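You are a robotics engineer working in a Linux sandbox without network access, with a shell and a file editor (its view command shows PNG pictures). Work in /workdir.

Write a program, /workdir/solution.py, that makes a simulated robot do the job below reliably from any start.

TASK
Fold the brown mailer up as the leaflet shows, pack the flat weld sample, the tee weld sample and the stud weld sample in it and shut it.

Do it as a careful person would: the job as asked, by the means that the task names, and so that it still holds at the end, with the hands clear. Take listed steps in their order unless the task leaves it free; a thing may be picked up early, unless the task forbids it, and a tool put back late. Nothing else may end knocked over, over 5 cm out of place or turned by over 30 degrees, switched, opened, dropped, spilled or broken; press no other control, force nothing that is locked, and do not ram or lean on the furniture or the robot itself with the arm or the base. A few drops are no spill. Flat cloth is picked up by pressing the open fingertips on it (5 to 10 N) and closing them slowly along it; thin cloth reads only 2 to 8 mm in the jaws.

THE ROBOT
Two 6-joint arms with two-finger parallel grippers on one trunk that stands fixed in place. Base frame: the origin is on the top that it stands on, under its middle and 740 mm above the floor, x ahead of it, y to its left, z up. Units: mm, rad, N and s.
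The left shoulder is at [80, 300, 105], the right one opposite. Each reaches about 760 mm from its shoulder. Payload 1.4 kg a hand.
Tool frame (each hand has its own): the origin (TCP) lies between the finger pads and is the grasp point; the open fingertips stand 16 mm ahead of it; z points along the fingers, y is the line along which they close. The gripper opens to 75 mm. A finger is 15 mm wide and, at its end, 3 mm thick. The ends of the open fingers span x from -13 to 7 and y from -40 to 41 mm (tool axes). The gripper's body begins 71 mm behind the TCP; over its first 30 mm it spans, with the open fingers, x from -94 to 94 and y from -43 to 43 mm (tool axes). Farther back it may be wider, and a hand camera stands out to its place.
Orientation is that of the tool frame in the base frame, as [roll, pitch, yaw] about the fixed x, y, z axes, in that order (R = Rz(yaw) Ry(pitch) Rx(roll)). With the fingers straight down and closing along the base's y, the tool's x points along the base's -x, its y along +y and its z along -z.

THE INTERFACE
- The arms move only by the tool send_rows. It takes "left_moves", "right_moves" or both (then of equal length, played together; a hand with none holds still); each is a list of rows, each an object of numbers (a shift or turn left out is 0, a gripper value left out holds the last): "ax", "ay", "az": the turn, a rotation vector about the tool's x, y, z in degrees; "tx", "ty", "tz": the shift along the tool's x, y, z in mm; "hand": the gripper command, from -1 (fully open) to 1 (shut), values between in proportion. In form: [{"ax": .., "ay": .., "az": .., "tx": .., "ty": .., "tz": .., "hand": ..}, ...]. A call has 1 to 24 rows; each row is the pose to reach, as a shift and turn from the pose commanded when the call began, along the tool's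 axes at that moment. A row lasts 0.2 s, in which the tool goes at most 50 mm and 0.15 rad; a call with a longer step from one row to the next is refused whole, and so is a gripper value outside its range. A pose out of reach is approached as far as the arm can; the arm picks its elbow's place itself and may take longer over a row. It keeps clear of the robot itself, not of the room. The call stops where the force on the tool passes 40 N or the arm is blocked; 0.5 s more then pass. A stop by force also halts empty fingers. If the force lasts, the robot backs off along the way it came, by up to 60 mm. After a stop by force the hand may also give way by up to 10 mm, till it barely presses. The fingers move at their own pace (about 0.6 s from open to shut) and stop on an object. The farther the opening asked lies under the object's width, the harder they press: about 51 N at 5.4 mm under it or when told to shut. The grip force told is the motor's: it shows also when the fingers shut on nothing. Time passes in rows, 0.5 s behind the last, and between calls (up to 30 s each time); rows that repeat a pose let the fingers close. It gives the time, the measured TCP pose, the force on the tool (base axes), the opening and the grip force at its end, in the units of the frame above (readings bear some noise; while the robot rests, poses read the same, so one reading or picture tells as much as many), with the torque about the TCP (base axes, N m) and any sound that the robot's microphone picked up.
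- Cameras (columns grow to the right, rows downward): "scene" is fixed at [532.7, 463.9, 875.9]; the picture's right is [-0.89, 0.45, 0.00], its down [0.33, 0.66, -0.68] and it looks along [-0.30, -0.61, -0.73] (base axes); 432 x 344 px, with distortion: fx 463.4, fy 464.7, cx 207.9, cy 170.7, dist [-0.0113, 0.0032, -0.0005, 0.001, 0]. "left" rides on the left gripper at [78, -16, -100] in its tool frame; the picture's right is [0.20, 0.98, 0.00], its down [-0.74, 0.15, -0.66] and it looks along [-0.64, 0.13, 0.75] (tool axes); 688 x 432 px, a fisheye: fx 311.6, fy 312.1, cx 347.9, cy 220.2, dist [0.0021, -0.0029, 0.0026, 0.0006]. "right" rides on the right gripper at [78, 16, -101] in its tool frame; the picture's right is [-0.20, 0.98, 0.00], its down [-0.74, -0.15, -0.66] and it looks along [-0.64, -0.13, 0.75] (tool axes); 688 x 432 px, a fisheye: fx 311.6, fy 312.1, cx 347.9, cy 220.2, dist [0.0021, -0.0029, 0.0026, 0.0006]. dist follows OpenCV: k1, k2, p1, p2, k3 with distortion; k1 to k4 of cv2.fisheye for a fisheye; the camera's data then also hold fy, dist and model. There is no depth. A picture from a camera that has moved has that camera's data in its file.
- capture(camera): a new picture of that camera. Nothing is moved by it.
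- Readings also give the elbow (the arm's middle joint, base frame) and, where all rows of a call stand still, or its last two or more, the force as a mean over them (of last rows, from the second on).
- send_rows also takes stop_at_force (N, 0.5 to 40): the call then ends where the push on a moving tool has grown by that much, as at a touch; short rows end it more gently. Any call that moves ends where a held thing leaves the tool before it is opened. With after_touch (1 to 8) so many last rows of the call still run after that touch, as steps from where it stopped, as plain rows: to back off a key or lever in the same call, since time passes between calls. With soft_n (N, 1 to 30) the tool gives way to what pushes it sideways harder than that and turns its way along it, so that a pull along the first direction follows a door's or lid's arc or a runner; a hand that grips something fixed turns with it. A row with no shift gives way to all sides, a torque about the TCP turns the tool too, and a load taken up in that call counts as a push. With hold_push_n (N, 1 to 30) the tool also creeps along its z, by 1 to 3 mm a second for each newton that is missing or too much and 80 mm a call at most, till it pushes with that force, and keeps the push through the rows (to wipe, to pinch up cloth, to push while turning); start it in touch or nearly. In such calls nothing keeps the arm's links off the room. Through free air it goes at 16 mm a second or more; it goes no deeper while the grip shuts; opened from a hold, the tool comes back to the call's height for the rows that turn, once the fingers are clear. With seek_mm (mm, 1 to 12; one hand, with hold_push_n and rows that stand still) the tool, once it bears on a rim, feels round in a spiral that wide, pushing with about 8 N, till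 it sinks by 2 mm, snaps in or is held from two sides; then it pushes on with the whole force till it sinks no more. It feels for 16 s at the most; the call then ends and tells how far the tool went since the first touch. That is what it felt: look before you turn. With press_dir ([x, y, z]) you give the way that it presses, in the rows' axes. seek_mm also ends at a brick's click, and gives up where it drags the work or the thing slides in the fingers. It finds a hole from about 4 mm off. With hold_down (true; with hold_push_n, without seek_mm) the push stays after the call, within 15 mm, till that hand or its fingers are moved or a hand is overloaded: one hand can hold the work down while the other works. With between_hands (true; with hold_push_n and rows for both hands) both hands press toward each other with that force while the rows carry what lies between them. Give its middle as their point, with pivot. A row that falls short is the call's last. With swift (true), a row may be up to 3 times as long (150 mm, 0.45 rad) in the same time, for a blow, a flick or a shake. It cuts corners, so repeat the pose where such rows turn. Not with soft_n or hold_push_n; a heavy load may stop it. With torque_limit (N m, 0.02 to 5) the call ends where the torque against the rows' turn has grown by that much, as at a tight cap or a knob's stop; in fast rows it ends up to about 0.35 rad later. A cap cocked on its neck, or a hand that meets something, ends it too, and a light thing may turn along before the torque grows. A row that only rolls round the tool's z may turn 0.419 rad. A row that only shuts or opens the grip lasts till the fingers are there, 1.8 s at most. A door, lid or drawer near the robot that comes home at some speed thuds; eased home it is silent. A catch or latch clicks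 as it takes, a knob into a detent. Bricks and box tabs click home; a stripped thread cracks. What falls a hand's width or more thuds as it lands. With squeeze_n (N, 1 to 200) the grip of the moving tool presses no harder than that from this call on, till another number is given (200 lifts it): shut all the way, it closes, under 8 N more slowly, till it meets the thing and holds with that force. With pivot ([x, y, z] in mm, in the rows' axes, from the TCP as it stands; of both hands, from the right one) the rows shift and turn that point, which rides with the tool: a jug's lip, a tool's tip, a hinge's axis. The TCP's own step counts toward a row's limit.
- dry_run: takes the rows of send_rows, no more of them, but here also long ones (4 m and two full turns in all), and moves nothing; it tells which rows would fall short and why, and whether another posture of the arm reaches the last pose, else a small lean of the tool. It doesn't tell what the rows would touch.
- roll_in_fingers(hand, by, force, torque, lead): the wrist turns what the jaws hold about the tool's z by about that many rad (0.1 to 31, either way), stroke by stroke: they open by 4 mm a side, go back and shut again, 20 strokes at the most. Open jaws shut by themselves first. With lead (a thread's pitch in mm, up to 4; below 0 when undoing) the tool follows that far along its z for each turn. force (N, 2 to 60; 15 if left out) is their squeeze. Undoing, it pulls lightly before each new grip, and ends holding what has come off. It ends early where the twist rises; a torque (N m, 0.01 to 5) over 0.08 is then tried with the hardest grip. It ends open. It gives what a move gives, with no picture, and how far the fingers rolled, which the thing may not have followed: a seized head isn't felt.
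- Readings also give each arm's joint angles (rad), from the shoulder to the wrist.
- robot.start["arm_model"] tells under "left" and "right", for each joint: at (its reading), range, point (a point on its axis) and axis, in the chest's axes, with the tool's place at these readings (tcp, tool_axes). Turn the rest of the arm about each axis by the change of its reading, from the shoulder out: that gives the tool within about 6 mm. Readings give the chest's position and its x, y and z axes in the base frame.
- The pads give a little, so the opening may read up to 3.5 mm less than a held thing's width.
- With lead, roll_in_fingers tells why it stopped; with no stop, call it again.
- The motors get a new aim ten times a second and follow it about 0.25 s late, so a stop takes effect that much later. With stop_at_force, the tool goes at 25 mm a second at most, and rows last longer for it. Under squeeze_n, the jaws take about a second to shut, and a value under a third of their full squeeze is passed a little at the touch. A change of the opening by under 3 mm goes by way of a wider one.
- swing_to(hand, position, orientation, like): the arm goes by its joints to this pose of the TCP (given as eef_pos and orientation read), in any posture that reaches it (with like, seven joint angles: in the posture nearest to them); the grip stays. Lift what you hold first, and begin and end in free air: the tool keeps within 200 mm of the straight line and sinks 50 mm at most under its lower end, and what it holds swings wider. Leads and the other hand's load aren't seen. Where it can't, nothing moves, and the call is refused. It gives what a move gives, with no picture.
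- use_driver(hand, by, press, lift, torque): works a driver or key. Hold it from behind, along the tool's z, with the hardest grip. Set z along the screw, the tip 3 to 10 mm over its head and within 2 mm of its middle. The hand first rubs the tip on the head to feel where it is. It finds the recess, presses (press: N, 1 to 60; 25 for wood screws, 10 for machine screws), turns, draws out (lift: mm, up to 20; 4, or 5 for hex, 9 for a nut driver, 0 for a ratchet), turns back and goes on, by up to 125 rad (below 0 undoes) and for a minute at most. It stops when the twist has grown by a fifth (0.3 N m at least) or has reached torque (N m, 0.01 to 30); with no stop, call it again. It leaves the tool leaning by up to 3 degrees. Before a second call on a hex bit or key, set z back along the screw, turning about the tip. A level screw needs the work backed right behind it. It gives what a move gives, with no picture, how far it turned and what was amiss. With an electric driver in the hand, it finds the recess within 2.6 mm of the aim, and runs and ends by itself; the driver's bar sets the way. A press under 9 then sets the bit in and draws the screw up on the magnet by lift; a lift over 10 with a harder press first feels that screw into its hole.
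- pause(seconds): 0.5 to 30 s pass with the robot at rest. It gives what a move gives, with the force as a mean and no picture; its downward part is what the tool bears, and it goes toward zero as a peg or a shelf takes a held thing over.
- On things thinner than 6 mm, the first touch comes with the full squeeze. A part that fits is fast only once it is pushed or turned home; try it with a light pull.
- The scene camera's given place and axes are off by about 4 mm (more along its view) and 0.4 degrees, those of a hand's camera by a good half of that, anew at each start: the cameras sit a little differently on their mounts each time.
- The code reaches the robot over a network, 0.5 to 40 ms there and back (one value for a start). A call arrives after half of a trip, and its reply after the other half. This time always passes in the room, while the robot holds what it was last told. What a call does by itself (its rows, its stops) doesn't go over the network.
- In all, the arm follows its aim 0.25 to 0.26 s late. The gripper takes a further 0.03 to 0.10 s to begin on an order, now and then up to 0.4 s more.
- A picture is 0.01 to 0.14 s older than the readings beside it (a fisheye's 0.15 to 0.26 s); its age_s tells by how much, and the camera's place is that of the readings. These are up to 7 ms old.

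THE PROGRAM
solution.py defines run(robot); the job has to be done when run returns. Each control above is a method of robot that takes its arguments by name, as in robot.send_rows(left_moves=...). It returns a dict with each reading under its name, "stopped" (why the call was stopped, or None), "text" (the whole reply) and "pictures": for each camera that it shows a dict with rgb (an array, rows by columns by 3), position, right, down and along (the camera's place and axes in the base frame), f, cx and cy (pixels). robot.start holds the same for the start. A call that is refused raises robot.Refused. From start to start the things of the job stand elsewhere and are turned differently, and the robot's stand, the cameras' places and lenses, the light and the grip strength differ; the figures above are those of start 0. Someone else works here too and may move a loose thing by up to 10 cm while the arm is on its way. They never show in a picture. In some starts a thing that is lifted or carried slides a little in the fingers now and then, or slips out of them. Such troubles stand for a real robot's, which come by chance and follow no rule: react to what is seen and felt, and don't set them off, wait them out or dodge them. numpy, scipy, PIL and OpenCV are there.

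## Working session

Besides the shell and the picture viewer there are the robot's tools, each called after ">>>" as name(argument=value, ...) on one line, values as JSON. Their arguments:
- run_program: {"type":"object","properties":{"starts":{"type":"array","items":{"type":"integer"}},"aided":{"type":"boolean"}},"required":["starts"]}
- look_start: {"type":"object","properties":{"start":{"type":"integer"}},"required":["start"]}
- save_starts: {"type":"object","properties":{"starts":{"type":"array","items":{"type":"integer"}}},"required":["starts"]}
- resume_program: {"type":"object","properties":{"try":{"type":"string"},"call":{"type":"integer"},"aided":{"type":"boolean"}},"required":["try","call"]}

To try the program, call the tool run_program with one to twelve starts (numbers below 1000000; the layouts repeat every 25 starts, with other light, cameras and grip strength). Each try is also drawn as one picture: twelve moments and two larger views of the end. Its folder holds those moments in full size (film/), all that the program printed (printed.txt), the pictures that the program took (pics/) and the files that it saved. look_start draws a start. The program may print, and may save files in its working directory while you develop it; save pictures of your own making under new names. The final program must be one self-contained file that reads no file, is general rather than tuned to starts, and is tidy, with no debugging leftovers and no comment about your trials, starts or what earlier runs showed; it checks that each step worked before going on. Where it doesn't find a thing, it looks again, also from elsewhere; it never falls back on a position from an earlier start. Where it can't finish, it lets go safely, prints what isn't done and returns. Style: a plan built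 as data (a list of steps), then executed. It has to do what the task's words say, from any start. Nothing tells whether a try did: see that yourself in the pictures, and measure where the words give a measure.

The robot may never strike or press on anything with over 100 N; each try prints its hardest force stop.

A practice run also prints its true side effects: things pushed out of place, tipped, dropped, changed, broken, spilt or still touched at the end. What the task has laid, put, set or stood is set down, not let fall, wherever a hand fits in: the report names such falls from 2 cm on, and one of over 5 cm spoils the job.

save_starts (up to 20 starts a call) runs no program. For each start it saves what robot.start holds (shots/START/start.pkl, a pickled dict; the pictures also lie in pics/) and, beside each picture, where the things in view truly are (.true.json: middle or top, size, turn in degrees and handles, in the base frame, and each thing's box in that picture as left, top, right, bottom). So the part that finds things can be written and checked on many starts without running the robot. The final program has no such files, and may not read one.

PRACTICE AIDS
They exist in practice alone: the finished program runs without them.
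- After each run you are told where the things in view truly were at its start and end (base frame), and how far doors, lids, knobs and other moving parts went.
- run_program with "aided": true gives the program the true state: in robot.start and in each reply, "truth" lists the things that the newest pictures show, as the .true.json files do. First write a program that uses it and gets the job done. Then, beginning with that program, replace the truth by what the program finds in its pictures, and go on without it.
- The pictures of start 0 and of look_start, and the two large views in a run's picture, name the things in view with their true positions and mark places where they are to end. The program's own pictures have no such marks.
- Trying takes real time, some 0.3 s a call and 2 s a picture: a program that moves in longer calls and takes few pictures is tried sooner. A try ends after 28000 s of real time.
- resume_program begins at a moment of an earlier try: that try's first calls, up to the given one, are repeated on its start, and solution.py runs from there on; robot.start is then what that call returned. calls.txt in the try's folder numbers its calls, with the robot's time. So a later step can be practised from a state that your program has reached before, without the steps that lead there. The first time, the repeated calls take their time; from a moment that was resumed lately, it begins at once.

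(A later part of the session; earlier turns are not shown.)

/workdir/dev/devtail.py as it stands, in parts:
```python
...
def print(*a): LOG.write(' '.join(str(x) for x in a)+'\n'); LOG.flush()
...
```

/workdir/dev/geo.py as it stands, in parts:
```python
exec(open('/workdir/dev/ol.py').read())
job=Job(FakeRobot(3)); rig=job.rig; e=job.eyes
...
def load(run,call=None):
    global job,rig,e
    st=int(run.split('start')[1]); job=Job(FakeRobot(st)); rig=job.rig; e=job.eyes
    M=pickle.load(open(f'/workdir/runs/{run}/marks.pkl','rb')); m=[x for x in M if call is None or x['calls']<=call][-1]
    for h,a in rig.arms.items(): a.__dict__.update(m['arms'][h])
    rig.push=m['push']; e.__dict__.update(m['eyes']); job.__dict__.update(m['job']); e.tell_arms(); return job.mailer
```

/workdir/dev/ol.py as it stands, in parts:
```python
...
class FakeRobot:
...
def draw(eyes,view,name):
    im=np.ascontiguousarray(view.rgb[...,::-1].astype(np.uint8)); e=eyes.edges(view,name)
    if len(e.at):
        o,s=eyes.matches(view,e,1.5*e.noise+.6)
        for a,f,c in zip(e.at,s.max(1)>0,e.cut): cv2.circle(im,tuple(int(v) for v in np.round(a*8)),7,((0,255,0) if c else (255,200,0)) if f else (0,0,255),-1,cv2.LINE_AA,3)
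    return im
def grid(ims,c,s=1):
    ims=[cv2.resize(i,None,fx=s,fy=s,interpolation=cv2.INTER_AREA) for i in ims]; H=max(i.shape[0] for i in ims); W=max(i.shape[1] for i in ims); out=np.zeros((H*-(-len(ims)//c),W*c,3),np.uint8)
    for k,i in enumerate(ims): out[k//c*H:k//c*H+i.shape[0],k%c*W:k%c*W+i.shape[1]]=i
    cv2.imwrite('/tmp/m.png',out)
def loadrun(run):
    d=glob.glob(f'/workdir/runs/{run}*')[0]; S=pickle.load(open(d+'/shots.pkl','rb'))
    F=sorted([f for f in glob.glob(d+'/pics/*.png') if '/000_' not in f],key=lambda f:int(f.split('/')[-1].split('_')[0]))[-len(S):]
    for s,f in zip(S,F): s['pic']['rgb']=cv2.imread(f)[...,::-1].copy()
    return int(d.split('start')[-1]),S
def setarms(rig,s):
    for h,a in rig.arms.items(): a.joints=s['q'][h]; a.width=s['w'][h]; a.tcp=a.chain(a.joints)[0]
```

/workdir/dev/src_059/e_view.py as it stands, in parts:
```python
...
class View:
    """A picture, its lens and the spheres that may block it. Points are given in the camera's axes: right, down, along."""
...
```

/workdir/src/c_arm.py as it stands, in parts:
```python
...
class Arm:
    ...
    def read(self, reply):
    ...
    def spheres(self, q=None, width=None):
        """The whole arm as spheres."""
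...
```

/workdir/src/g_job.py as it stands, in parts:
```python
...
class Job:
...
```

```bash
cd /workdir; cat dev/ol.py | cut -c1-220; python3 - <<'E'
import json,glob,numpy as np
for n in range(25):
    T={};S={}
    for f in glob.glob(f'shots/{n}/pics/*.true.json'):
        t=json.load(open(f))
        for x in (t if isinstance(t,list) else t['things']): T[x['name']]=x; S.setdefault(x['name'],'');S[x['name']]+=f.split('_')[-1][0]
    o='%2d M%s '%(n,[round(v) for v in T['brown mailer']['centre'][:2]]+[round(T['brown mailer']['yaw'])])
    for k in('flat','tee','stud'):
        t=T.get(k+' weld sample')
        o+=' %s:%s'%(k[0],'%d,%d/%d %s'%(*t['centre'][:2],t['yaw'],S[k+' weld sample']) if t else '?')
    print(o)
E
```

```text
# offline helpers
import glob,pickle,json,time,sys
exec(''.join(open(f).read() for f in sorted(glob.glob('/workdir/src/[a-y]_*.py'))))
np.set_printoptions(suppress=True,precision=1,linewidth=200)
class FakeRobot:
    def __init__(s,start): s.start=pickle.load(open(f'/workdir/shots/{start%25}/start.pkl','rb'))
def truth0(start):
    T={}
    for f in glob.glob(f'/workdir/shots/{start}/pics/*.true.json'):
        t=json.load(open(f)); t=t if isinstance(t,list) else t['things']
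        T.update({x['name']:x for x in t})
    return T
def draw(eyes,view,name):
    im=np.ascontiguousarray(view.rgb[...,::-1].astype(np.uint8)); e=eyes.edges(view,name)
    if len(e.at):
        o,s=eyes.matches(view,e,1.5*e.noise+.6)
        for a,f,c in zip(e.at,s.max(1)>0,e.cut): cv2.circle(im,tuple(int(v) for v in np.round(a*8)),7,((0,255,0) if c else (255,200,0)) if f else (0,0,255),-1,cv2.LINE_AA,3)
    return im
def grid(ims,c,s=1):
    ims=[cv2.resize(i,None,fx=s,fy=s,interpolation=cv2.INTER_AREA) for i in ims]; H=max(i.shape[0] for i in ims); W=max(i.shape[1] for i in ims); out=np.zeros((H*-(-len(ims)//c),W*c,3),np.uint8)
    for k,i in enumerate(ims): out[k//c*H:k//c*H+i.shape[0],k%c*W:k%c*W+i.shape[1]]=i
    cv2.imwrite('/tmp/m.png',out)
def loadrun(run):
    d=glob.glob(f'/workdir/runs/{run}*')[0]; S=pickle.load(open(d+'/shots.pkl','rb'))
    F=sorted([f for f in glob.glob(d+'/pics/*.png') if '/000_' not in f],key=lambda f:int(f.split('/')[-1].split('_')[0]))[-len(S):]
    for s,f in zip(S,F): s['pic']['rgb']=cv2.imread(f)[...,::-1].copy()
    return int(d.split('start')[-1]),S
def setarms(rig,s):
    for h,a in rig.arms.items(): a.joints=s['q'][h]; a.width=s['w'][h]; a.tcp=a.chain(a.joints)[0]
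 0 M[191, -166, 71]  f:189,89/157 srl t:8,102/55 srl s:315,6/55 srl
 1 M[223, -222, 63]  f:294,95/-63 srl t:208,31/153 srl s:87,-75/94 srl
 2 M[173, -106, 110]  f:211,122/7 srl t:225,212/-174 srl s:87,85/52 srl
 3 M[223, -50, 75]  f:326,233/83 srl t:134,122/-169 srl s:-3,135/159 srl
 4 M[256, -234, 125]  f:335,131/-151 srl t:156,86/74 srl s:115,-10/-178 srl
 5 M[223, 132, 87]  f:232,581/-152 srl t:? s:51,667/157 srl
 6 M[192, 105, 65]  f:175,482/-148 srl t:56,541/172 srl s:185,382/3 srl
 7 M[179, 184, 84]  f:72,652/50 srl t:169,505/-8 srl s:65,526/175 srl
 8 M[158, -103, 103]  f:208,213/12 srl t:271,70/-25 srl s:81,132/152 srl
 9 M[243, -164, -3]  f:37,149/-155 srl t:329,241/5 srl s:361,51/167 srl
10 M[239, -282, 84]  f:291,41/-13 srl t:172,223/66 srl s:117,-31/-82 srl
11 M[199, -210, 92]  f:139,166/-70 srl t:262,158/128 srl s:-3,146/-93 srl
12 M[176, -178, 82]  f:379,-15/112 srl t:337,97/-83 srl s:108,84/-141 srl
13 M[207, -97, 103]  f:263,112/-64 srl t:363,48/-6 srl s:103,72/-91 srl
14 M[184, -88, 101]  f:311,157/-155 srl t:129,152/97 srl s:178,68/-40 srl
15 M[292, 229, 105]  f:313,585/17 srl t:203,625/-74 srl s:-4,506/-16 srl
16 M[191, -135, 114]  f:260,54/-172 srl t:184,138/-36 srl s:90,70/-135 srl
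17 M[256, -336, 120]  f:315,-97/-74 srl t:296,118/104 srl s:235,6/-33 srl
18 M[186, -169, 51]  f:223,51/174 srl t:369,-94/-97 srl s:336,87/54 srl
19 M[250, 147, 122]  f:106,469/4 srl t:166,587/-103 srl s:343,540/-14 srl
20 M[231, 130, 101]  f:166,580/-56 srl t:175,396/16 srl s:46,571/-84 srl
21 M[266, -266, 72]  f:243,62/38 srl t:86,148/-33 srl s:7,166/112 srl
22 M[252, -297, -42]  f:509,-535/-126 srl t:657,-259/-139 srl s:529,-352/116 srl
23 M[299, -350, 119]  f:275,-51/-91 srl t:220,201/-36 srl s:116,14/154 srl
24 M[176, -69, 77]  f:149,211/2 srl t:322,87/166 srl s:203,127/64 srl
```

```bash
cd /workdir; cat > /tmp/a.py <<'E'
exec(open('/workdir/dev/ol.py').read())
n,S=loadrun('061_start7')
ims=[cv2.imread(glob.glob(f'/workdir/shots/{k}/pics/*scene.png')[0]) for k in (5,7,15)]
ims=[cv2.resize(i,(540,432)) for i in ims]
for s in S:
    if s['call'] in(31,34,44,54,60,63): ims.append(np.ascontiguousarray(s['pic']['rgb'][...,::-1])); cv2.putText(ims[-1],str(s['call']),(10,30),0,1,(0,0,255),2)
grid(ims,3,0.62)
E
python3 /tmp/a.py
```

```text
(no output)
```

View /tmp/m.png

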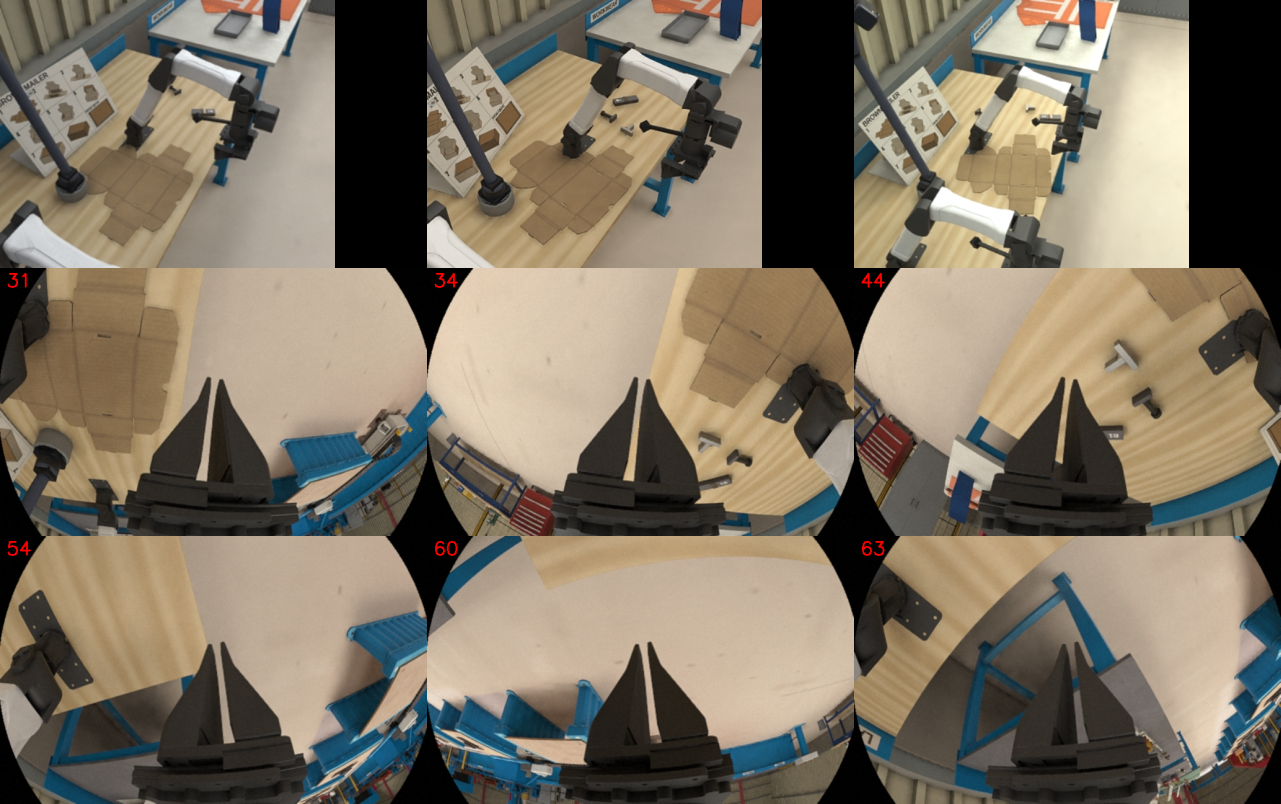

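```bash
cd /workdir; cat > /tmp/a.py <<'E'
exec(open('/workdir/dev/ol.py').read())
n,S=loadrun('061_start3')
job=Job(FakeRobot(n)); ims=[]; E=job.eyes
for s in S:
    if s['call'] in(857,860,912,939,1015,1020):
        setarms(job.rig,s); E.state=s['post'][0].copy(); E.doubt=s['prior'][1].copy(); v=View(s['pic'],job.rig.spheres())
        ims.append(draw(E,v,s['cam'])); cv2.putText(ims[-1],str(s['call']),(10,30),0,1,(0,0,255),2)
grid(ims,3,0.75)
E
python3 /tmp/a.py
```

```text
(no output)
```

View /tmp/m.png

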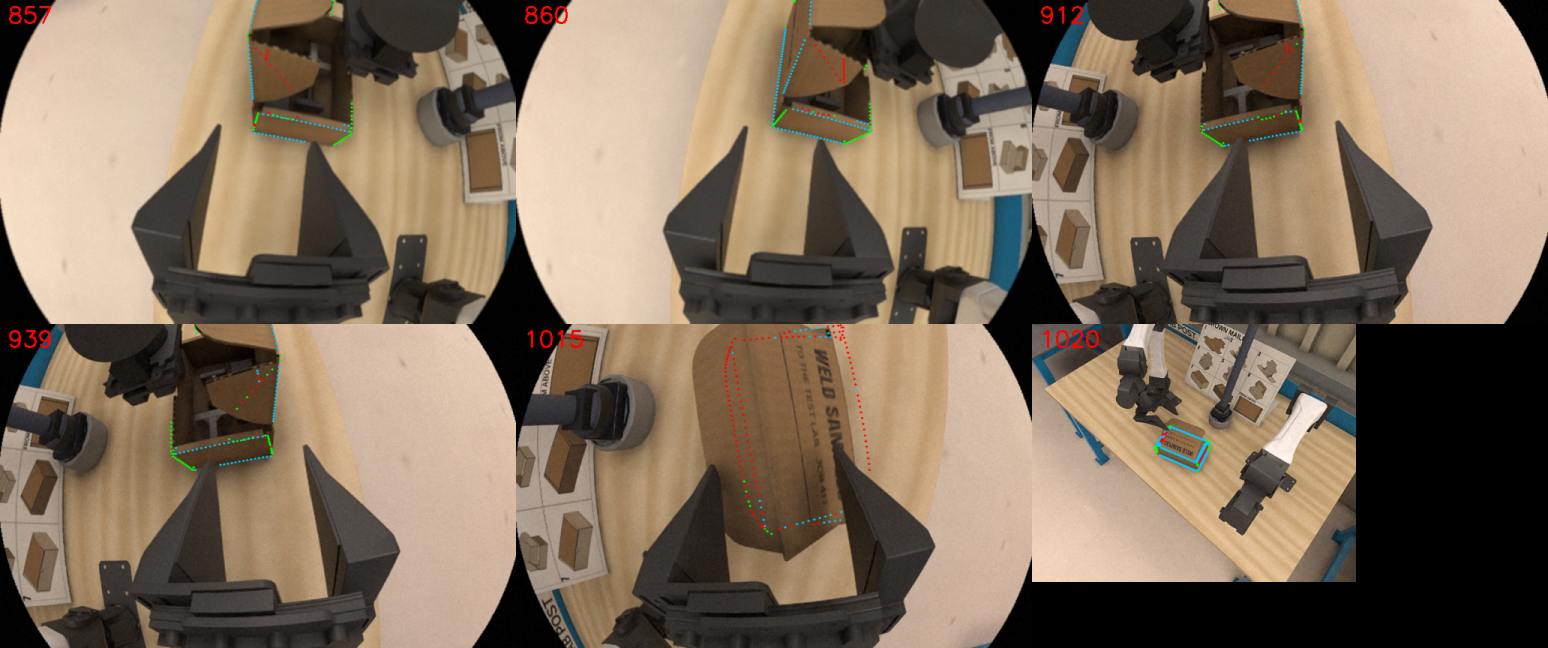

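```bash
cd /workdir; wc src/*.py; cat src/a_geom.py src/b_box.py
```

```text
    93    287   2234 src/a_geom.py
    92    571   4380 src/b_box.py
   141   1035   7561 src/c_arm.py
   225   1383  11593 src/d_rig.py
    71    481   3853 src/e_view.py
    97    783   5779 src/e_z_samples.py
   458   3096  25251 src/f_eyes.py
   522   3328  27044 src/g_job.py
   146    935   7905 src/h_pack.py
   105    553   5244 src/i_shut.py
    56    325   2684 src/y_plan.py
  2006  12777 103528 total
"""Fold a roll-end mailer, pack three weld samples in it and shut it."""
import re
from contextlib import suppress
from copy import copy
from functools import cached_property
from itertools import chain
from types import SimpleNamespace

import cv2
import numpy as np
from scipy.ndimage import maximum_filter1d
from scipy.sparse.csgraph import dijkstra
from scipy.spatial import ConvexHull
from scipy.spatial.transform import Rotation

AHEAD, ALONG, UP = np.eye(3)
HANDS = ("left", "right")


class Trouble(Exception):
    """A step did not work."""


# ---------------------------------------------------------------- geometry

def sind(a):
    return np.sin(np.radians(a))


def cosd(a):
    return np.cos(np.radians(a))


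def unit(v):
    v = np.asarray(v, float)
    return v / np.linalg.norm(v)


def rotation(vector):
    return cv2.Rodrigues(np.asarray(vector, float))[0]


def turn_of(matrix):
    return Rotation.from_matrix(matrix).as_rotvec()


def rigid(matrix=np.eye(3), point=(0, 0, 0)):
    out = np.eye(4)
    out[:3, :3], out[:3, 3] = matrix, point
    return out


def shift(x=0.0, y=0.0, z=0.0):
    return rigid(point=(x, y, z))


def turn(axis, degrees, about=(0, 0, 0)):
    matrix = rotation(unit(axis) * np.radians(degrees))
    return rigid(matrix, about - matrix @ about)


def pose(point, z, x):
    """The frame at a point with the given z axis and its x axis as near to x as can be."""
    z = unit(z)
    x = unit(x - z * np.dot(x, z))
    return rigid(np.column_stack([x, np.cross(z, x), z]), point)


def planar(x, y, yaw):
    return shift(x, y) @ turn(UP, yaw)


def inverse(frame):
    return rigid(frame[:3, :3].T, -frame[:3, :3].T @ frame[:3, 3])


def apply(frame, points):
    return np.asarray(points, float) @ frame[:3, :3].T + frame[:3, 3]


def between(a, b, part):
    matrix = a[:3, :3] @ rotation(turn_of(a[:3, :3].T @ b[:3, :3]) * part)
    return rigid(matrix, a[:3, 3] + (b[:3, 3] - a[:3, 3]) * part)


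def apart(a, b):
    """Distance in mm and angle in degrees between two frames."""
    return np.linalg.norm(a[:3, 3] - b[:3, 3]), np.degrees(np.linalg.norm(turn_of(a[:3, :3].T @ b[:3, :3])))


def wrap(degrees, period=360):
    return (degrees + period / 2) % period - period / 2


# ---------------------------------------------------------------- the mailer
# Mailer frame: origin under the middle of the floor panel, y toward the lid, z up.

CARD = 3.0
OPPOSITE = {"+": "-", "-": "+"}


def mirrored(half):
    return half + [(-x, y) for x, y in reversed(half)]


def make_panels():
    """name: (parent, point on the crease, outward direction, outline), all in the flat blank."""
    ear = [(85, 110.4), (108, 109.2), (133, 95), (133, 59), (129, 54.4), (85, 54.4)]
    panels = {
        "floor": (None, (0, 0), (1, 0), mirrored([(88.2, -51.6), (88.2, 51.5)])),
        "front": ("floor", (0, -51.6), (0, -1), mirrored(
            [(3.5, -104), (8, -107.6), (9.5, -112.8), (86, -112.8), (86, -51.6)])),
        "back": ("floor", (0, 51.5), (0, 1), mirrored([(86, 51.5), (86, 112.4)])),
        "lid": ("back", (0, 112.4), (0, 1), mirrored([(78.5, 112.4), (78.5, 212)])),
        "tuck": ("lid", (0, 212), (0, 1), mirrored(
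            [(73.3, 212), (73.3, 248), (70.6, 258), (63.3, 265.3), (53.3, 268)])),
    }
    for side, sign in (("+", 1), ("-", -1)):
        for name, parent, x, y, outline in (
                ("wing", "lid", 77.1, 171, [(77.1, 115), (92, 119), (104, 127), (118, 141), (129.6, 157),
                                            (129.4, 186), (82, 205), (77.1, 205)]),
                ("back ear", "back", 85, 82, ear),
                ("front ear", "front", 85, -82, [(x, -y) for x, y in ear]),
                ("outer", "floor", 88.2, 0, [(88.2, -52.6), (149.3, -52.6), (149.3, 52.6), (88.2, 52.6)]),
                ("top", "outer" + side, 149.3, 0, [(149.3, -50), (156.2, -50), (156.2, 50), (149.3, 50)]),
                ("inner", "top" + side, 156.2, 0, [(156.2, -49.5), (215.5, -46.5), (215.5, -9), (218.5, -8),
                                                   (218.5, 8), (215.5, 9), (215.5, 46.5), (156.2, 49.5)])):
            panels[name + side] = (parent, (sign * x, y), (sign, 0), [(sign * a, b) for a, b in outline])
    return panels


PANELS = make_panels()
HULLS = {name: ConvexHull(panel[3]).equations for name, panel in PANELS.items()}
HINGES = [name for name in PANELS if name != "floor"]
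# Crease frames: x away from the crease along the flat panel, y along the crease, z out of the inner face.
CREASE = {name: pose((*point, CARD / 2), UP, np.array([*out, 0.0])) for name, (_, point, out, _) in PANELS.items()}


def fold(degrees):
    """A fold about a crease, in that crease's frame."""
    c, s = cosd(degrees), sind(degrees)
    return np.array([[c, 0, -s, 0], [0, 1, 0, 0], [s, 0, c, 0], [0, 0, 0, 1]])


def lineage(name):
    """The creases that a panel hangs on."""
    return [] if name == "floor" else [name] + lineage(PANELS[name][0])


class Mailer:
    """Where the mailer lies and how far each crease is folded."""

    def __init__(self, place=(0, 0, 0), angles=None):
        self.place = np.array(place, float)
        self.angles = dict.fromkeys(HINGES, 0.0) | (angles or {})
        self.frame = planar(*self.place)
        self.moved = {"floor": self.frame}
        for name in HINGES:
            self.moved[name] = self.flap(name) @ inverse(CREASE[name])
        self.panels = np.array(list(self.moved.values()))  # from the flat blank to where each panel now is

    def but(self, angles):
        return Mailer(self.place, self.angles | angles)

    def crease(self, name):
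        """The crease's frame, fixed to the parent panel."""
        return self.moved[PANELS[name][0]] @ CREASE[name]

    def flap(self, name):
        """The crease's frame, fixed to the panel itself."""
        return self.crease(name) @ fold(self.angles[name])

    def distances(self, spheres, touched=()):
        """How far spheres (x, y, z, radius) stay from each raised panel that doesn't hang on a touched crease."""
        out = {}
        for name, frame in self.moved.items():
            if name in self.raised and not set(lineage(name)) & set(touched):
                flat = apply(inverse(frame), spheres[:, :3])
                beside = (flat[:, :2] @ HULLS[name][:, :2].T + HULLS[name][:, 2]).max(1).clip(0)
                out[name] = (np.hypot(beside, flat[:, 2] - CARD / 2) - spheres[:, 3]).min() - CARD / 2
        return out

    @cached_property
    def raised(self):
        return {name for name, frame in self.moved.items() if max(PANELS[name][3] @ frame[2, :2]) + frame[2, 3] > 12}
```

```bash
cd /workdir; cat src/g_job.py | head -420
```

```text
# ---------------------------------------------------------------- folding

# Places (x, y, turn) at which both arms reach the mailer for each part of the work.
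FOR_FLAPS, FOR_FIRST_SIDE, FOR_SECOND_SIDE = (270, 0, 90), (268, -20, 232), (268, -30, 303)
FOR_PACKING, FOR_TUCK, FOR_LID = (268, 0, 270), (270, -170, 270), (240, 0, 290)
# name: (creases, length, how far inside the crease the card is pinned, where along it that may be, the hand's lean)
FLAPS = {"front": (["front"], 61, 11, (25, -25, 50, -50), 0)}
for side, sign in (("+", 1), ("-", -1)):
    FLAPS |= {"back ear" + side: (["back ear" + side], 48, 12, (-5 * sign, -sign), 0),
              "inner" + side: (["top" + side, "inner" + side], 59.3, 2, [32 * sign], -16 * sign)}


def astride(crease, at, tilt, width, inside):
    """The inner fingertip on the parent panel by a crease, the jaws spanning the flap, tilted over it."""
    return crease @ shift(-inside, at, CARD / 2) @ fold(tilt) @ pose((width / 2, 0, 0), -UP, ALONG)


def clasp(crease, at, angle, radius):
    """The jaws about a flap, pointing at its crease."""
    return crease @ shift(0, at, 0) @ fold(angle) @ pose((radius, 0, 0), (-1, 0, 0), ALONG)


def path(here, goal):
    """Frames on the way from one place on the table to another."""
    way = np.r_[np.subtract(goal, here)[:2], wrap(goal[2] - here[2])]
    return [planar(*(here + way * part)) for part in np.linspace(0, 1, 7)]


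def on_ridge(mailer, side, outer, top, inner, tilt):
    """The closed fingertips flat on the crease above a side's inner wall, the hand tilted outward."""
    sign = int(side + "1")
    wall = mailer.but({"outer" + side: outer, "top" + side: top, "inner" + side: inner}).flap("inner" + side)
    out, _, up = (mailer.crease("outer" + side) @ fold(-tilt) @ turn((1, 0, 0), 5 * sign))[:3, :3].T
    return pose(apply(wall, (6.5, -8 * sign, -CARD / 2)) + 5.5 * out, -up, -out)


def over_side(mailer, side, outer, bend, depth=34):
    """The jaws over a side whose two walls are bent against each other, leaning clear of the lid; and their opening."""
    wall = mailer.but({"outer" + side: outer, "top" + side: bend / 2, "inner" + side: bend / 2}).flap("inner" + side)
    tilt = 90 - max(bend, 90) / 2
    out, _, up = (mailer.crease("outer" + side) @ fold(-tilt))[:3, :3].T
    finger, width = apply(wall, (depth, (depth / 2 - 23) * int(side + "1"), -CARD / 2)), 9 + 2 * depth * sind(tilt)
    return pose(finger + out * width / 2, -up, -mailer.frame[:3, 1]) @ turn(ALONG, -33), width


def curl(crease, angle, radius, lean, facing, behind):
    """One fingertip pushes a flap round, the other is some way behind its parent panel; and the jaws' opening."""
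    x, _, z = apply(fold(angle), (radius, 0, -CARD / 2))
    pad = z - np.clip((90 - angle) / 10, 0, 3)
    width = max(pad, 10) + CARD + behind
    point = (x + 5.5 * abs(sind(lean)), 0, pad - width / 2)
    return crease @ pose(point, (-cosd(lean), sind(lean), 0), facing * np.sign(lean) * ALONG), width


def over_lid(mailer, sign, back, lid, tuck, reach):
    """The jaws over the lid's front crease, one fingertip on the tuck flap and one on the lid; and their opening."""
    mailer = mailer.but({"back": back, "lid": lid, "tuck": tuck})
    _, front, z = apply(inverse(mailer.frame) @ mailer.flap("tuck"), (reach, 0, -CARD / 2))
    _, y, top = apply(inverse(mailer.frame) @ mailer.crease("tuck"), (0, 0, -CARD / 2))
    rear = y + max(0, (top - z) * np.tan(np.radians(back + lid - 90))) + np.interp(tuck, (95, 112), (15, 0))
    out = np.array([sign, 0.0, 0.0])
    point = 20 * out + (0, (front + rear) / 2, z + 2.7)
    return mailer.frame @ pose(point, -UP * cosd(30) - out * sind(30), -out), rear - front


class Job:
    def __init__(self, robot):
        self.rig = Rig(robot)
        self.eyes = Eyes(self.rig)
        self.eyes.state[PART["place"]] = 300, 0, 0
        self.lookouts = [(hand, bearing, roll) for hand in HANDS
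                         for bearing, roll in ((0, -90), (0, 90), (0, 0), (-45, -70), (45, 70), (-45, 45), (45, -45))]
        self.picked_at = None

    @property
    def mailer(self):
        return self.eyes.mailer

    def see(self, hand):
        """Looks at the mailer from where a hand stands, else from farther back and with the fixed camera."""
        rig, eyes, here = self.rig, self.eyes, self.rig.arms[hand].goal
        if eyes.look(hand):
            return
        rig.move(hand, [here @ shift(z=-45)], push=rig.push[hand], rest=1)
        eyes.disturb(8, 4)
        eyes.loosen([name for name, angle in self.mailer.angles.items() if angle > 10 or name == "lid"], 4.1)
        if not (eyes.look(hand) or eyes.look("scene") and eyes.look(hand)):
            raise Trouble("the mailer isn't where it was")

    def approach(self, hand, where, width=None, blind=False, **options):
        """Goes to a pose near the mailer and looks, until the pose that follows from the look is at hand."""
        rig = self.rig
        for _ in range(3):
            rig.travel(hand, where(), width, **options)
            (self.eyes.look if blind else self.see)(hand)
            mm, degrees = apart(rig.arms[hand].goal, where())
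            if mm < 25 and degrees < 12:
                return
        rig.travel(hand, where(), width, **options)

    def look_around(self):
        """Takes the hands to one place after another from which they see the table. Yields the hand each time."""
        rig = self.rig
        for _ in list(self.lookouts):
            hand, bearing, roll = self.lookouts.pop(0)
            self.lookouts.append((hand, bearing, roll))
            ahead = apply(turn(UP, bearing), AHEAD)
            tip = pose(rig.arms[hand].foot + 260 * ahead + 160 * UP, 0.2 * ahead - UP, -apply(turn(UP, roll), ahead))
            if rig.room(hand, [tip], ()) > 8:
                rig.make_way(hand, [tip])
                rig.travel(hand, tip, 6, over=150)
                yield hand

    def find_mailer(self):
        eyes = self.eyes
        for hand in HANDS:
            eyes.see_fingers(View(self.rig.robot.start["pictures"][hand]), hand)
        cameras = chain(["scene"], (camera for hand in self.look_around() for camera in ("scene", hand)))
        if not any(eyes.locate(eyes.take(camera), camera, 480, 180) for camera in cameras):
            raise Trouble("the mailer isn't to be seen")
        eyes.tell_arms()

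    def circle(self, hand):
        """Looks at the mailer from one side after another. Yields each time whether it was recognised."""
        rig, foot = self.rig, self.rig.arms[hand].foot
        for roll, tilt, back in ((0, 8, 70), (80, 12, 60), (0, 35, 200), (-80, 12, 60)):
            aim = apply(self.mailer.frame, (0, 40, 0))
            ahead = unit(aim - foot)
            facing = apply(turn(UP, roll), ahead)
            away = aim - back * facing - foot
            reaches = sorted(range(220, 500, 40), key=lambda reach: abs(reach - np.linalg.norm(away)))
            tips = (pose(foot + unit(away) * reach + 130 * UP, ahead * sind(lean) - UP * cosd(lean), -facing)
                    for reach in reaches for lean in (tilt, tilt + 12))
            tip = next((tip for tip in tips if rig.room(hand, [tip], (), 75) > 12), None)
            if tip is not None:
                rig.make_way(hand, [tip])
                rig.travel(hand, tip, 75, over=120)
                yield self.eyes.look(hand)

    def survey(self, hand):
        """Looks at the mailer from several sides, which shows how far the arm's readings are off."""
        for seen in self.circle(hand):
            if seen:
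                self.eyes.note_table()
        if self.eyes.unaimed(hand):
            raise Trouble("the %s hand's camera doesn't show the mailer" % hand)

    def let_go(self, hand):
        """Ends a hand's push and its grip, and draws it back and up."""
        rig, arm = self.rig, self.rig.arms[hand]
        if len(arm.load):
            rig.travel(hand, shift(z=12) @ self.picked_at, over=100)
            rig.move(hand, [self.picked_at], mm=4, rest=2)
            arm.load = POLE[:0]
        if arm.gripping:
            rig.move(hand, [arm.goal])
            rig.grip(hand, arm.width + 24)
            rig.move(hand, [arm.goal @ shift(z=-55)])
        rig.rise(hand, OVER)
        self.eyes.disturb(2, 1)

    def recover(self, creases):
        """Lets go and looks at the mailer anew, taking little for granted about these creases."""
        for hand in HANDS:
            self.let_go(hand)
        self.eyes.disturb(8, 4)
        self.eyes.loosen(creases, 18)
        self.eyes.look("scene")
        for hand in HANDS:
            any(self.circle(hand))

    def drag(self, goal, slack=12):
        """Takes the mailer to a place by its front wall, unless it is there. Gives whether it did."""
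        for attempt in range(4):
            here = self.mailer.place
            way = np.r_[np.subtract(goal, here)[:2], wrap(goal[2] - here[2])]
            if max(np.hypot(*way[:2]), 3 * abs(way[2])) < (max(slack, 24) if attempt else slack):
                return attempt > 0
            hand = self.take_by_front(here + way / 2 if abs(way[2]) > 115 else goal)
            self.rig.grip(hand, 50)
            self.rig.rise(hand, 90)
            self.see(hand)
        raise Trouble("the mailer doesn't follow the hand")

    def take_by_front(self, goal, hands=HANDS, spots=(25, -25, 48, -48)):
        """Grips the front wall and takes the mailer to a place. Gives the hand, which holds on."""
        rig, places = self.rig, path(self.mailer.place, goal)
        holds = {at: clasp(CREASE["front"], at, 90, 38) for at in spots}
        hand, at, flip = rig.choose({at: [place @ hold for place in places] for at, hold in holds.items()}, hands)
        rig.make_way(hand, [place @ holds[at] @ flip for place in places], self.swept(places))
        self.approach(hand, lambda: shift(z=50) @ self.mailer.frame @ holds[at] @ flip, 60)
        places = path(self.mailer.place, goal)
        radius = self.grab(hand, self.mailer.crease("front") @ shift(y=at), flip, self.mailer.angles["front"], 61)
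        if not 1 < rig.arms[hand].width < 4.5:
            raise Trouble("the %s hand has missed the front wall" % hand)
        hold = clasp(CREASE["front"], at, 90, radius) @ flip
        before = rig.arms[hand].tip()
        rig.move(hand, [shift(z=2) @ place @ hold for place in places[1:]] + [places[-1] @ hold], mm=22, degrees=5,
                 rest=1)
        self.eyes.carried(rig.arms[hand].tip() @ inverse(before))
        self.eyes.tell_arms()
        return hand

    def hold_front(self, hand, goal):
        """Takes the mailer to a place by its front wall and holds it down there."""
        self.take_by_front(goal, [hand], [48 * self.rig.arms[hand].side])
        self.rig.move(hand, [self.rig.arms[hand].tip()], push=-14 * UP, rest=1)

    def raise_flap(self, name, wanted, place=None, hands=HANDS):
        """Prises a flat flap up with one hand and creases it, so that it stands by itself."""
        rig, (names, length, inside, spots, lean) = self.rig, FLAPS[name]
        ends, hand = (151, 143, 132, 120) if wanted > 32 else (90,), None

        def bent():
            return sum(self.mailer.angles[n] for n in names)

        for attempt in range(8):
            if bent() > wanted:
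                return
            if place and self.drag(place, 22) or not hand:
                crease = self.mailer.crease(name)
                ways = {(at, end): [tip @ turn(ALONG, lean) for tip in (
                    astride(crease, at, -3, 75, inside), astride(crease, at, 46, 55, inside),
                    clasp(crease, at, 90, length - 20), clasp(crease, at, end, length - 20))]
                    for end in ends if end > wanted + 55 for at in spots}
                hand, (at, end), flip = rig.choose(ways, hands, names)
                rig.make_way(hand, [tip @ flip for tip in ways[at, end]])
                flip = turn(ALONG, lean) @ flip
                self.approach(hand, lambda: shift(z=70) @ astride(self.mailer.crease(name), at, 0, 75, 10) @ flip, 75)
            crease = self.mailer.but(dict.fromkeys(names, 0)).crease(name) @ shift(y=at)
            if bent() < 32:
                guess = self.prise(hand, crease, flip, bent(), length, inside)
                self.eyes.loosen(names[:-1], 3)
            else:
                guess = self.overfold(hand, crease, flip, bent(), length, end)
            self.eyes.expect(name, guess, 8 if guess < 60 else 14)
            if name == "front" and guess > 70:
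                for ear in ("front ear+", "front ear-"):
                    self.eyes.expect(ear, -12, 5)
            self.eyes.disturb(5, 1.5)
            rig.move(hand, [shift(z=45 + 0.5 * guess) @ astride(crease, 0, 0, 75, 5) @ flip], 75)
            self.see(hand)
        raise Trouble("the %s doesn't stay up" % name)

    def prise(self, hand, crease, flip, angle, length, inside):
        """One finger pins the card by the crease and the other lifts the flap's edge. Gives the likely set."""
        rig, arm, down = self.rig, self.rig.arms[hand], -19 * UP
        reach = length * cosd(angle)
        inside = min(inside, 69.5 - reach)
        opening = min(75, reach + inside + 7)

        def at(tilt, width):
            return astride(crease, 0, tilt, width, inside) @ flip

        rig.move(hand, [shift(z=10 + length * sind(angle)) @ at(-3, opening)], opening, rest=1)
        rig.settle(hand)
        rig.move(hand, [shift(z=3) @ at(-3, opening)], mm=8)
        rig.move(hand, [at(-3, opening)], push=down, mm=4, rest=1)
        shut = reach - 18
        rig.grip(hand, shut, 14 if angle < 12 else 10)
        for tilt in (20, 33, 46) if angle < 12 else (25, 46):
            rig.move(hand, [at(tilt, arm.width)], push=down, degrees=3)
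            if arm.width < shut + 4:
                break
        else:
            rig.wait(6)
        rig.move(hand, [arm.goal], push=0.4 * down)
        widths = np.linspace(arm.width, 75, int((75 - arm.width) / 4) + 2)[1:]
        rig.move(hand, [at(tilt, width) for width in widths], widths, push=0.4 * down, rest=1, squeeze_n=200)
        rig.move(hand, [shift(z=15) @ at(tilt, 75)])
        return 0.6 * (angle + tilt) - 3

    def grab(self, hand, crease, flip, angle, length):
        """Closes the rising jaws on a slanting flap's end, which stands it up. Gives the radius of the grip."""
        rig, arm, angle = self.rig, self.rig.arms[hand], min(angle, 88)

        def at(slant, overlap):
            tip = length * sind(slant) - overlap
            middle = (tip * cosd(slant) / sind(slant) + length * cosd(slant)) / 2
            return crease @ pose((middle, 0, tip), -UP, ALONG) @ flip

        height = max(4, length * sind(angle) - 22)
        slants = np.linspace(angle, 90, 60)
        spans = 2.5 + (length * sind(slants) - height) * cosd(slants) / sind(slants)
        overlap = length * sind(angle) - height
        rig.move(hand, [shift(z=overlap + 8) @ at(angle, overlap), at(angle, overlap)],
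                 np.clip(spans[0] + 24, 42, 75), rest=1)
        width = rig.grip(hand, max(0, spans[0] - 9), 9)
        slant = slants[np.abs(spans - width).argmin()]
        overlap = min(26, length * sind(slant) - height)
        widths = np.linspace(max(width, 3), 3, int(width / 3.5) + 2)[1:]
        tips = [at(np.degrees(np.arctan2(overlap, width - 3)), overlap) for width in widths]
        rig.move(hand, tips, np.maximum(widths - 5, 0), mm=8, squeeze_n=16)
        for _ in range(3):
            if not 3.4 < rig.grip(hand, 0) < 12:
                break
            rig.move(hand, [shift(z=3) @ arm.goal], rest=1)
            overlap -= 3
        return length - overlap

    def overfold(self, hand, crease, flip, angle, length, end):
        """Folds a flap far over between the jaws and holds it till its crease has set. Gives the likely set."""
        rig = self.rig
        radius = self.grab(hand, crease, flip, angle, length)
        caught = 1.2 < rig.arms[hand].width < 3.9
        if caught:
            arc = [clasp(crease, 0, a, radius) @ flip for a in np.linspace(90, end, 5)]
            rig.move(hand, arc[1:], degrees=5.1)
            rig.wait(14)
            rig.move(hand, arc[-2::-1], degrees=7.7)
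        rig.grip(hand, 50)
        rig.rise(hand, length + 15)
        return 0.58 * end if caught else angle + 5

    def pin(self, hand, side):
        """Holds the mailer down with a hand's closed fingertips on a flat side."""
        rig, out = self.rig, int(side + "1") * AHEAD
        spot = pose(128 * out + (0, 20, CARD + 2), -UP * cosd(28) - out * sind(28), out)
        rig.rise(other(hand), OVER)
        rig.make_way(hand, [self.mailer.frame @ spot])
        self.approach(hand, lambda: shift(z=90) @ self.mailer.frame @ spot, 0)
        rig.move(hand, [shift(z=14) @ self.mailer.frame @ spot], rest=1)
        rig.settle(hand)
        rig.move(hand, [shift(z=3) @ self.mailer.frame @ spot], mm=8)
        rig.move(hand, [self.mailer.frame @ spot], push=-22 * UP, mm=4, rest=1)

    def take_hold(self, hand, hold, width, name, thickness=CARD, **options):
        """Comes in along the fingers and grips a panel, at a pose that is worked out anew after a look."""
        rig = self.rig
        rig.make_way(hand, [hold()])
        self.approach(hand, lambda: hold() @ shift(z=-60), width, **options)
        rig.move(hand, [hold() @ shift(z=-32)], rest=1)
        rig.settle(hand)
        rig.move(hand, [hold()], mm=16, rest=1)
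        if not -2 < rig.grip(hand, 0) - thickness < 3:
            raise Trouble("the %s hand has missed the %s" % (hand, name))

    def ear_hold(self, wall, side, lean, facing, angles):
        """The jaws about an ear, leaning away from its wall."""
        mailer = self.mailer.but(angles)
        ear, up = mailer.flap(wall + " ear" + side), mailer.flap(wall)[:3, 0]
        out = ear[:3, 0]
        point = ear[:3, 3] + (27 * out if wall == "back" else 31 * out + 9 * up)
        return pose(point, -up * cosd(lean) - out * sind(lean), facing * out)

    def fold_ear(self, hand, side):
        """Grips a front ear from above and turns it in far enough to stay square to its wall."""
        rig, name = self.rig, "front ear" + side

        def hold(angle=None):
            return self.ear_hold("front", side, 22, 1, {name: max(0, self.mailer.angles[name]) if angle is None else angle})

        if self.mailer.angles[name] > 76:
            return
        self.drag(FOR_FLAPS, 20)
        self.pin(other(hand), OPPOSITE[side])
        self.take_hold(hand, hold, 50, name)
        rig.move(hand, [hold(angle) for angle in np.linspace(max(0, self.mailer.angles[name]), 153, 10)[1:]], degrees=7.7)
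        rig.wait(14)
        rig.move(hand, [hold(angle) for angle in np.linspace(153, 92, 5)[1:]], degrees=7.7, rest=1)
        rig.grip(hand, 24)
        self.eyes.expect(name, 88, 12)
        self.eyes.loosen(["front"], 2)
        rig.rise(hand, 110)
        self.let_go(other(hand))
        self.see(hand)
        if self.mailer.angles[name] < 76:
            raise Trouble("the %s doesn't stay in" % name)

    def hold_back(self, hand, side):
        """Stands the back wall up by an ear and holds the mailer down with it."""
        rig, name = self.rig, "back ear" + side

        def hold(*angles):
            return self.ear_hold("back", side, 45, 1, dict(zip(("back", name), angles)))

        rig.make_way(hand, [hold(angle, 88) for angle in (0, 45, 90)])
        self.take_hold(hand, hold, 40, name)
        rig.move(hand, [hold(angle, 88) for angle in np.linspace(self.mailer.angles["back"], 90, 8)[1:]], push=-6 * UP,
                 degrees=5)
        rig.move(hand, [hold(90, 76)], push=-16 * UP, rest=1)
        self.eyes.expect("back", 89, 3)
        self.eyes.expect(name, 77, 3)
        self.eyes.disturb(4, 3)
        self.eyes.tell_arms()

    def side_at(self, side, outer, inner):
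        """The inner wall's frame, for the outer wall's angle and the fold between the two."""
        return self.mailer.but({"outer" + side: outer, "top" + side: 0, "inner" + side: inner}).flap("inner" + side)

    def hoist(self, hand, side):
        """Grips a side's raised edge and stands the outer wall against the ears."""
        rig, name, at = self.rig, "inner" + side, -10 * int(side + "1")
        flip = turn(UP, 180 * (side == "+")) @ turn(ALONG, -28)
        names, length = FLAPS[name][:2]
        self.approach(hand, lambda: shift(z=80) @ astride(self.mailer.crease("top" + side), at, 0, 75, 0) @ flip, 75)
        rig.settle(hand)
        angle = sum(self.mailer.angles[n] for n in names)
        crease = self.mailer.but(dict.fromkeys(names, 0)).crease(name) @ shift(y=at)
        grip = clasp(np.eye(4), at, 0, self.grab(hand, crease, flip, angle, length)) @ flip
        if not 1.2 < rig.arms[hand].width < 3.9:
            raise Trouble("the %s hand has missed the side" % hand)
        rig.move(hand, [self.side_at(side, a, 90 - 1.08 * a) @ grip for a in (15, 30, 50, 65, 78)],
                 push=-2 * crease[:3, 0], mm=12)
        rig.wait(6)
        rig.move(hand, [self.side_at(side, a, 90 - 1.08 * a) @ grip for a in (63, 48)], mm=15)
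        self.eyes.expect("outer" + side, 43)
        self.eyes.expect(name, 36, 7)
        self.eyes.disturb(2, 2)
        rig.grip(hand, 50)
        rig.move(hand, [rig.arms[hand].goal @ shift(z=-50)])
        self.see(hand)

    def press_ridge(self, hand, side):
        """Pushes a side upright with the closed fingertips and bears down on it, which folds its narrow top."""
        rig, mailer = self.rig, self.mailer
        out = mailer.crease("outer" + side)[:3, 0]
        outer, top, inner = (mailer.angles[name + side] for name in ("outer", "top", "inner"))
        rig.travel(hand, shift(*(22 * out)) @ on_ridge(mailer, side, outer, top, inner, 38), 0, over=135)
```

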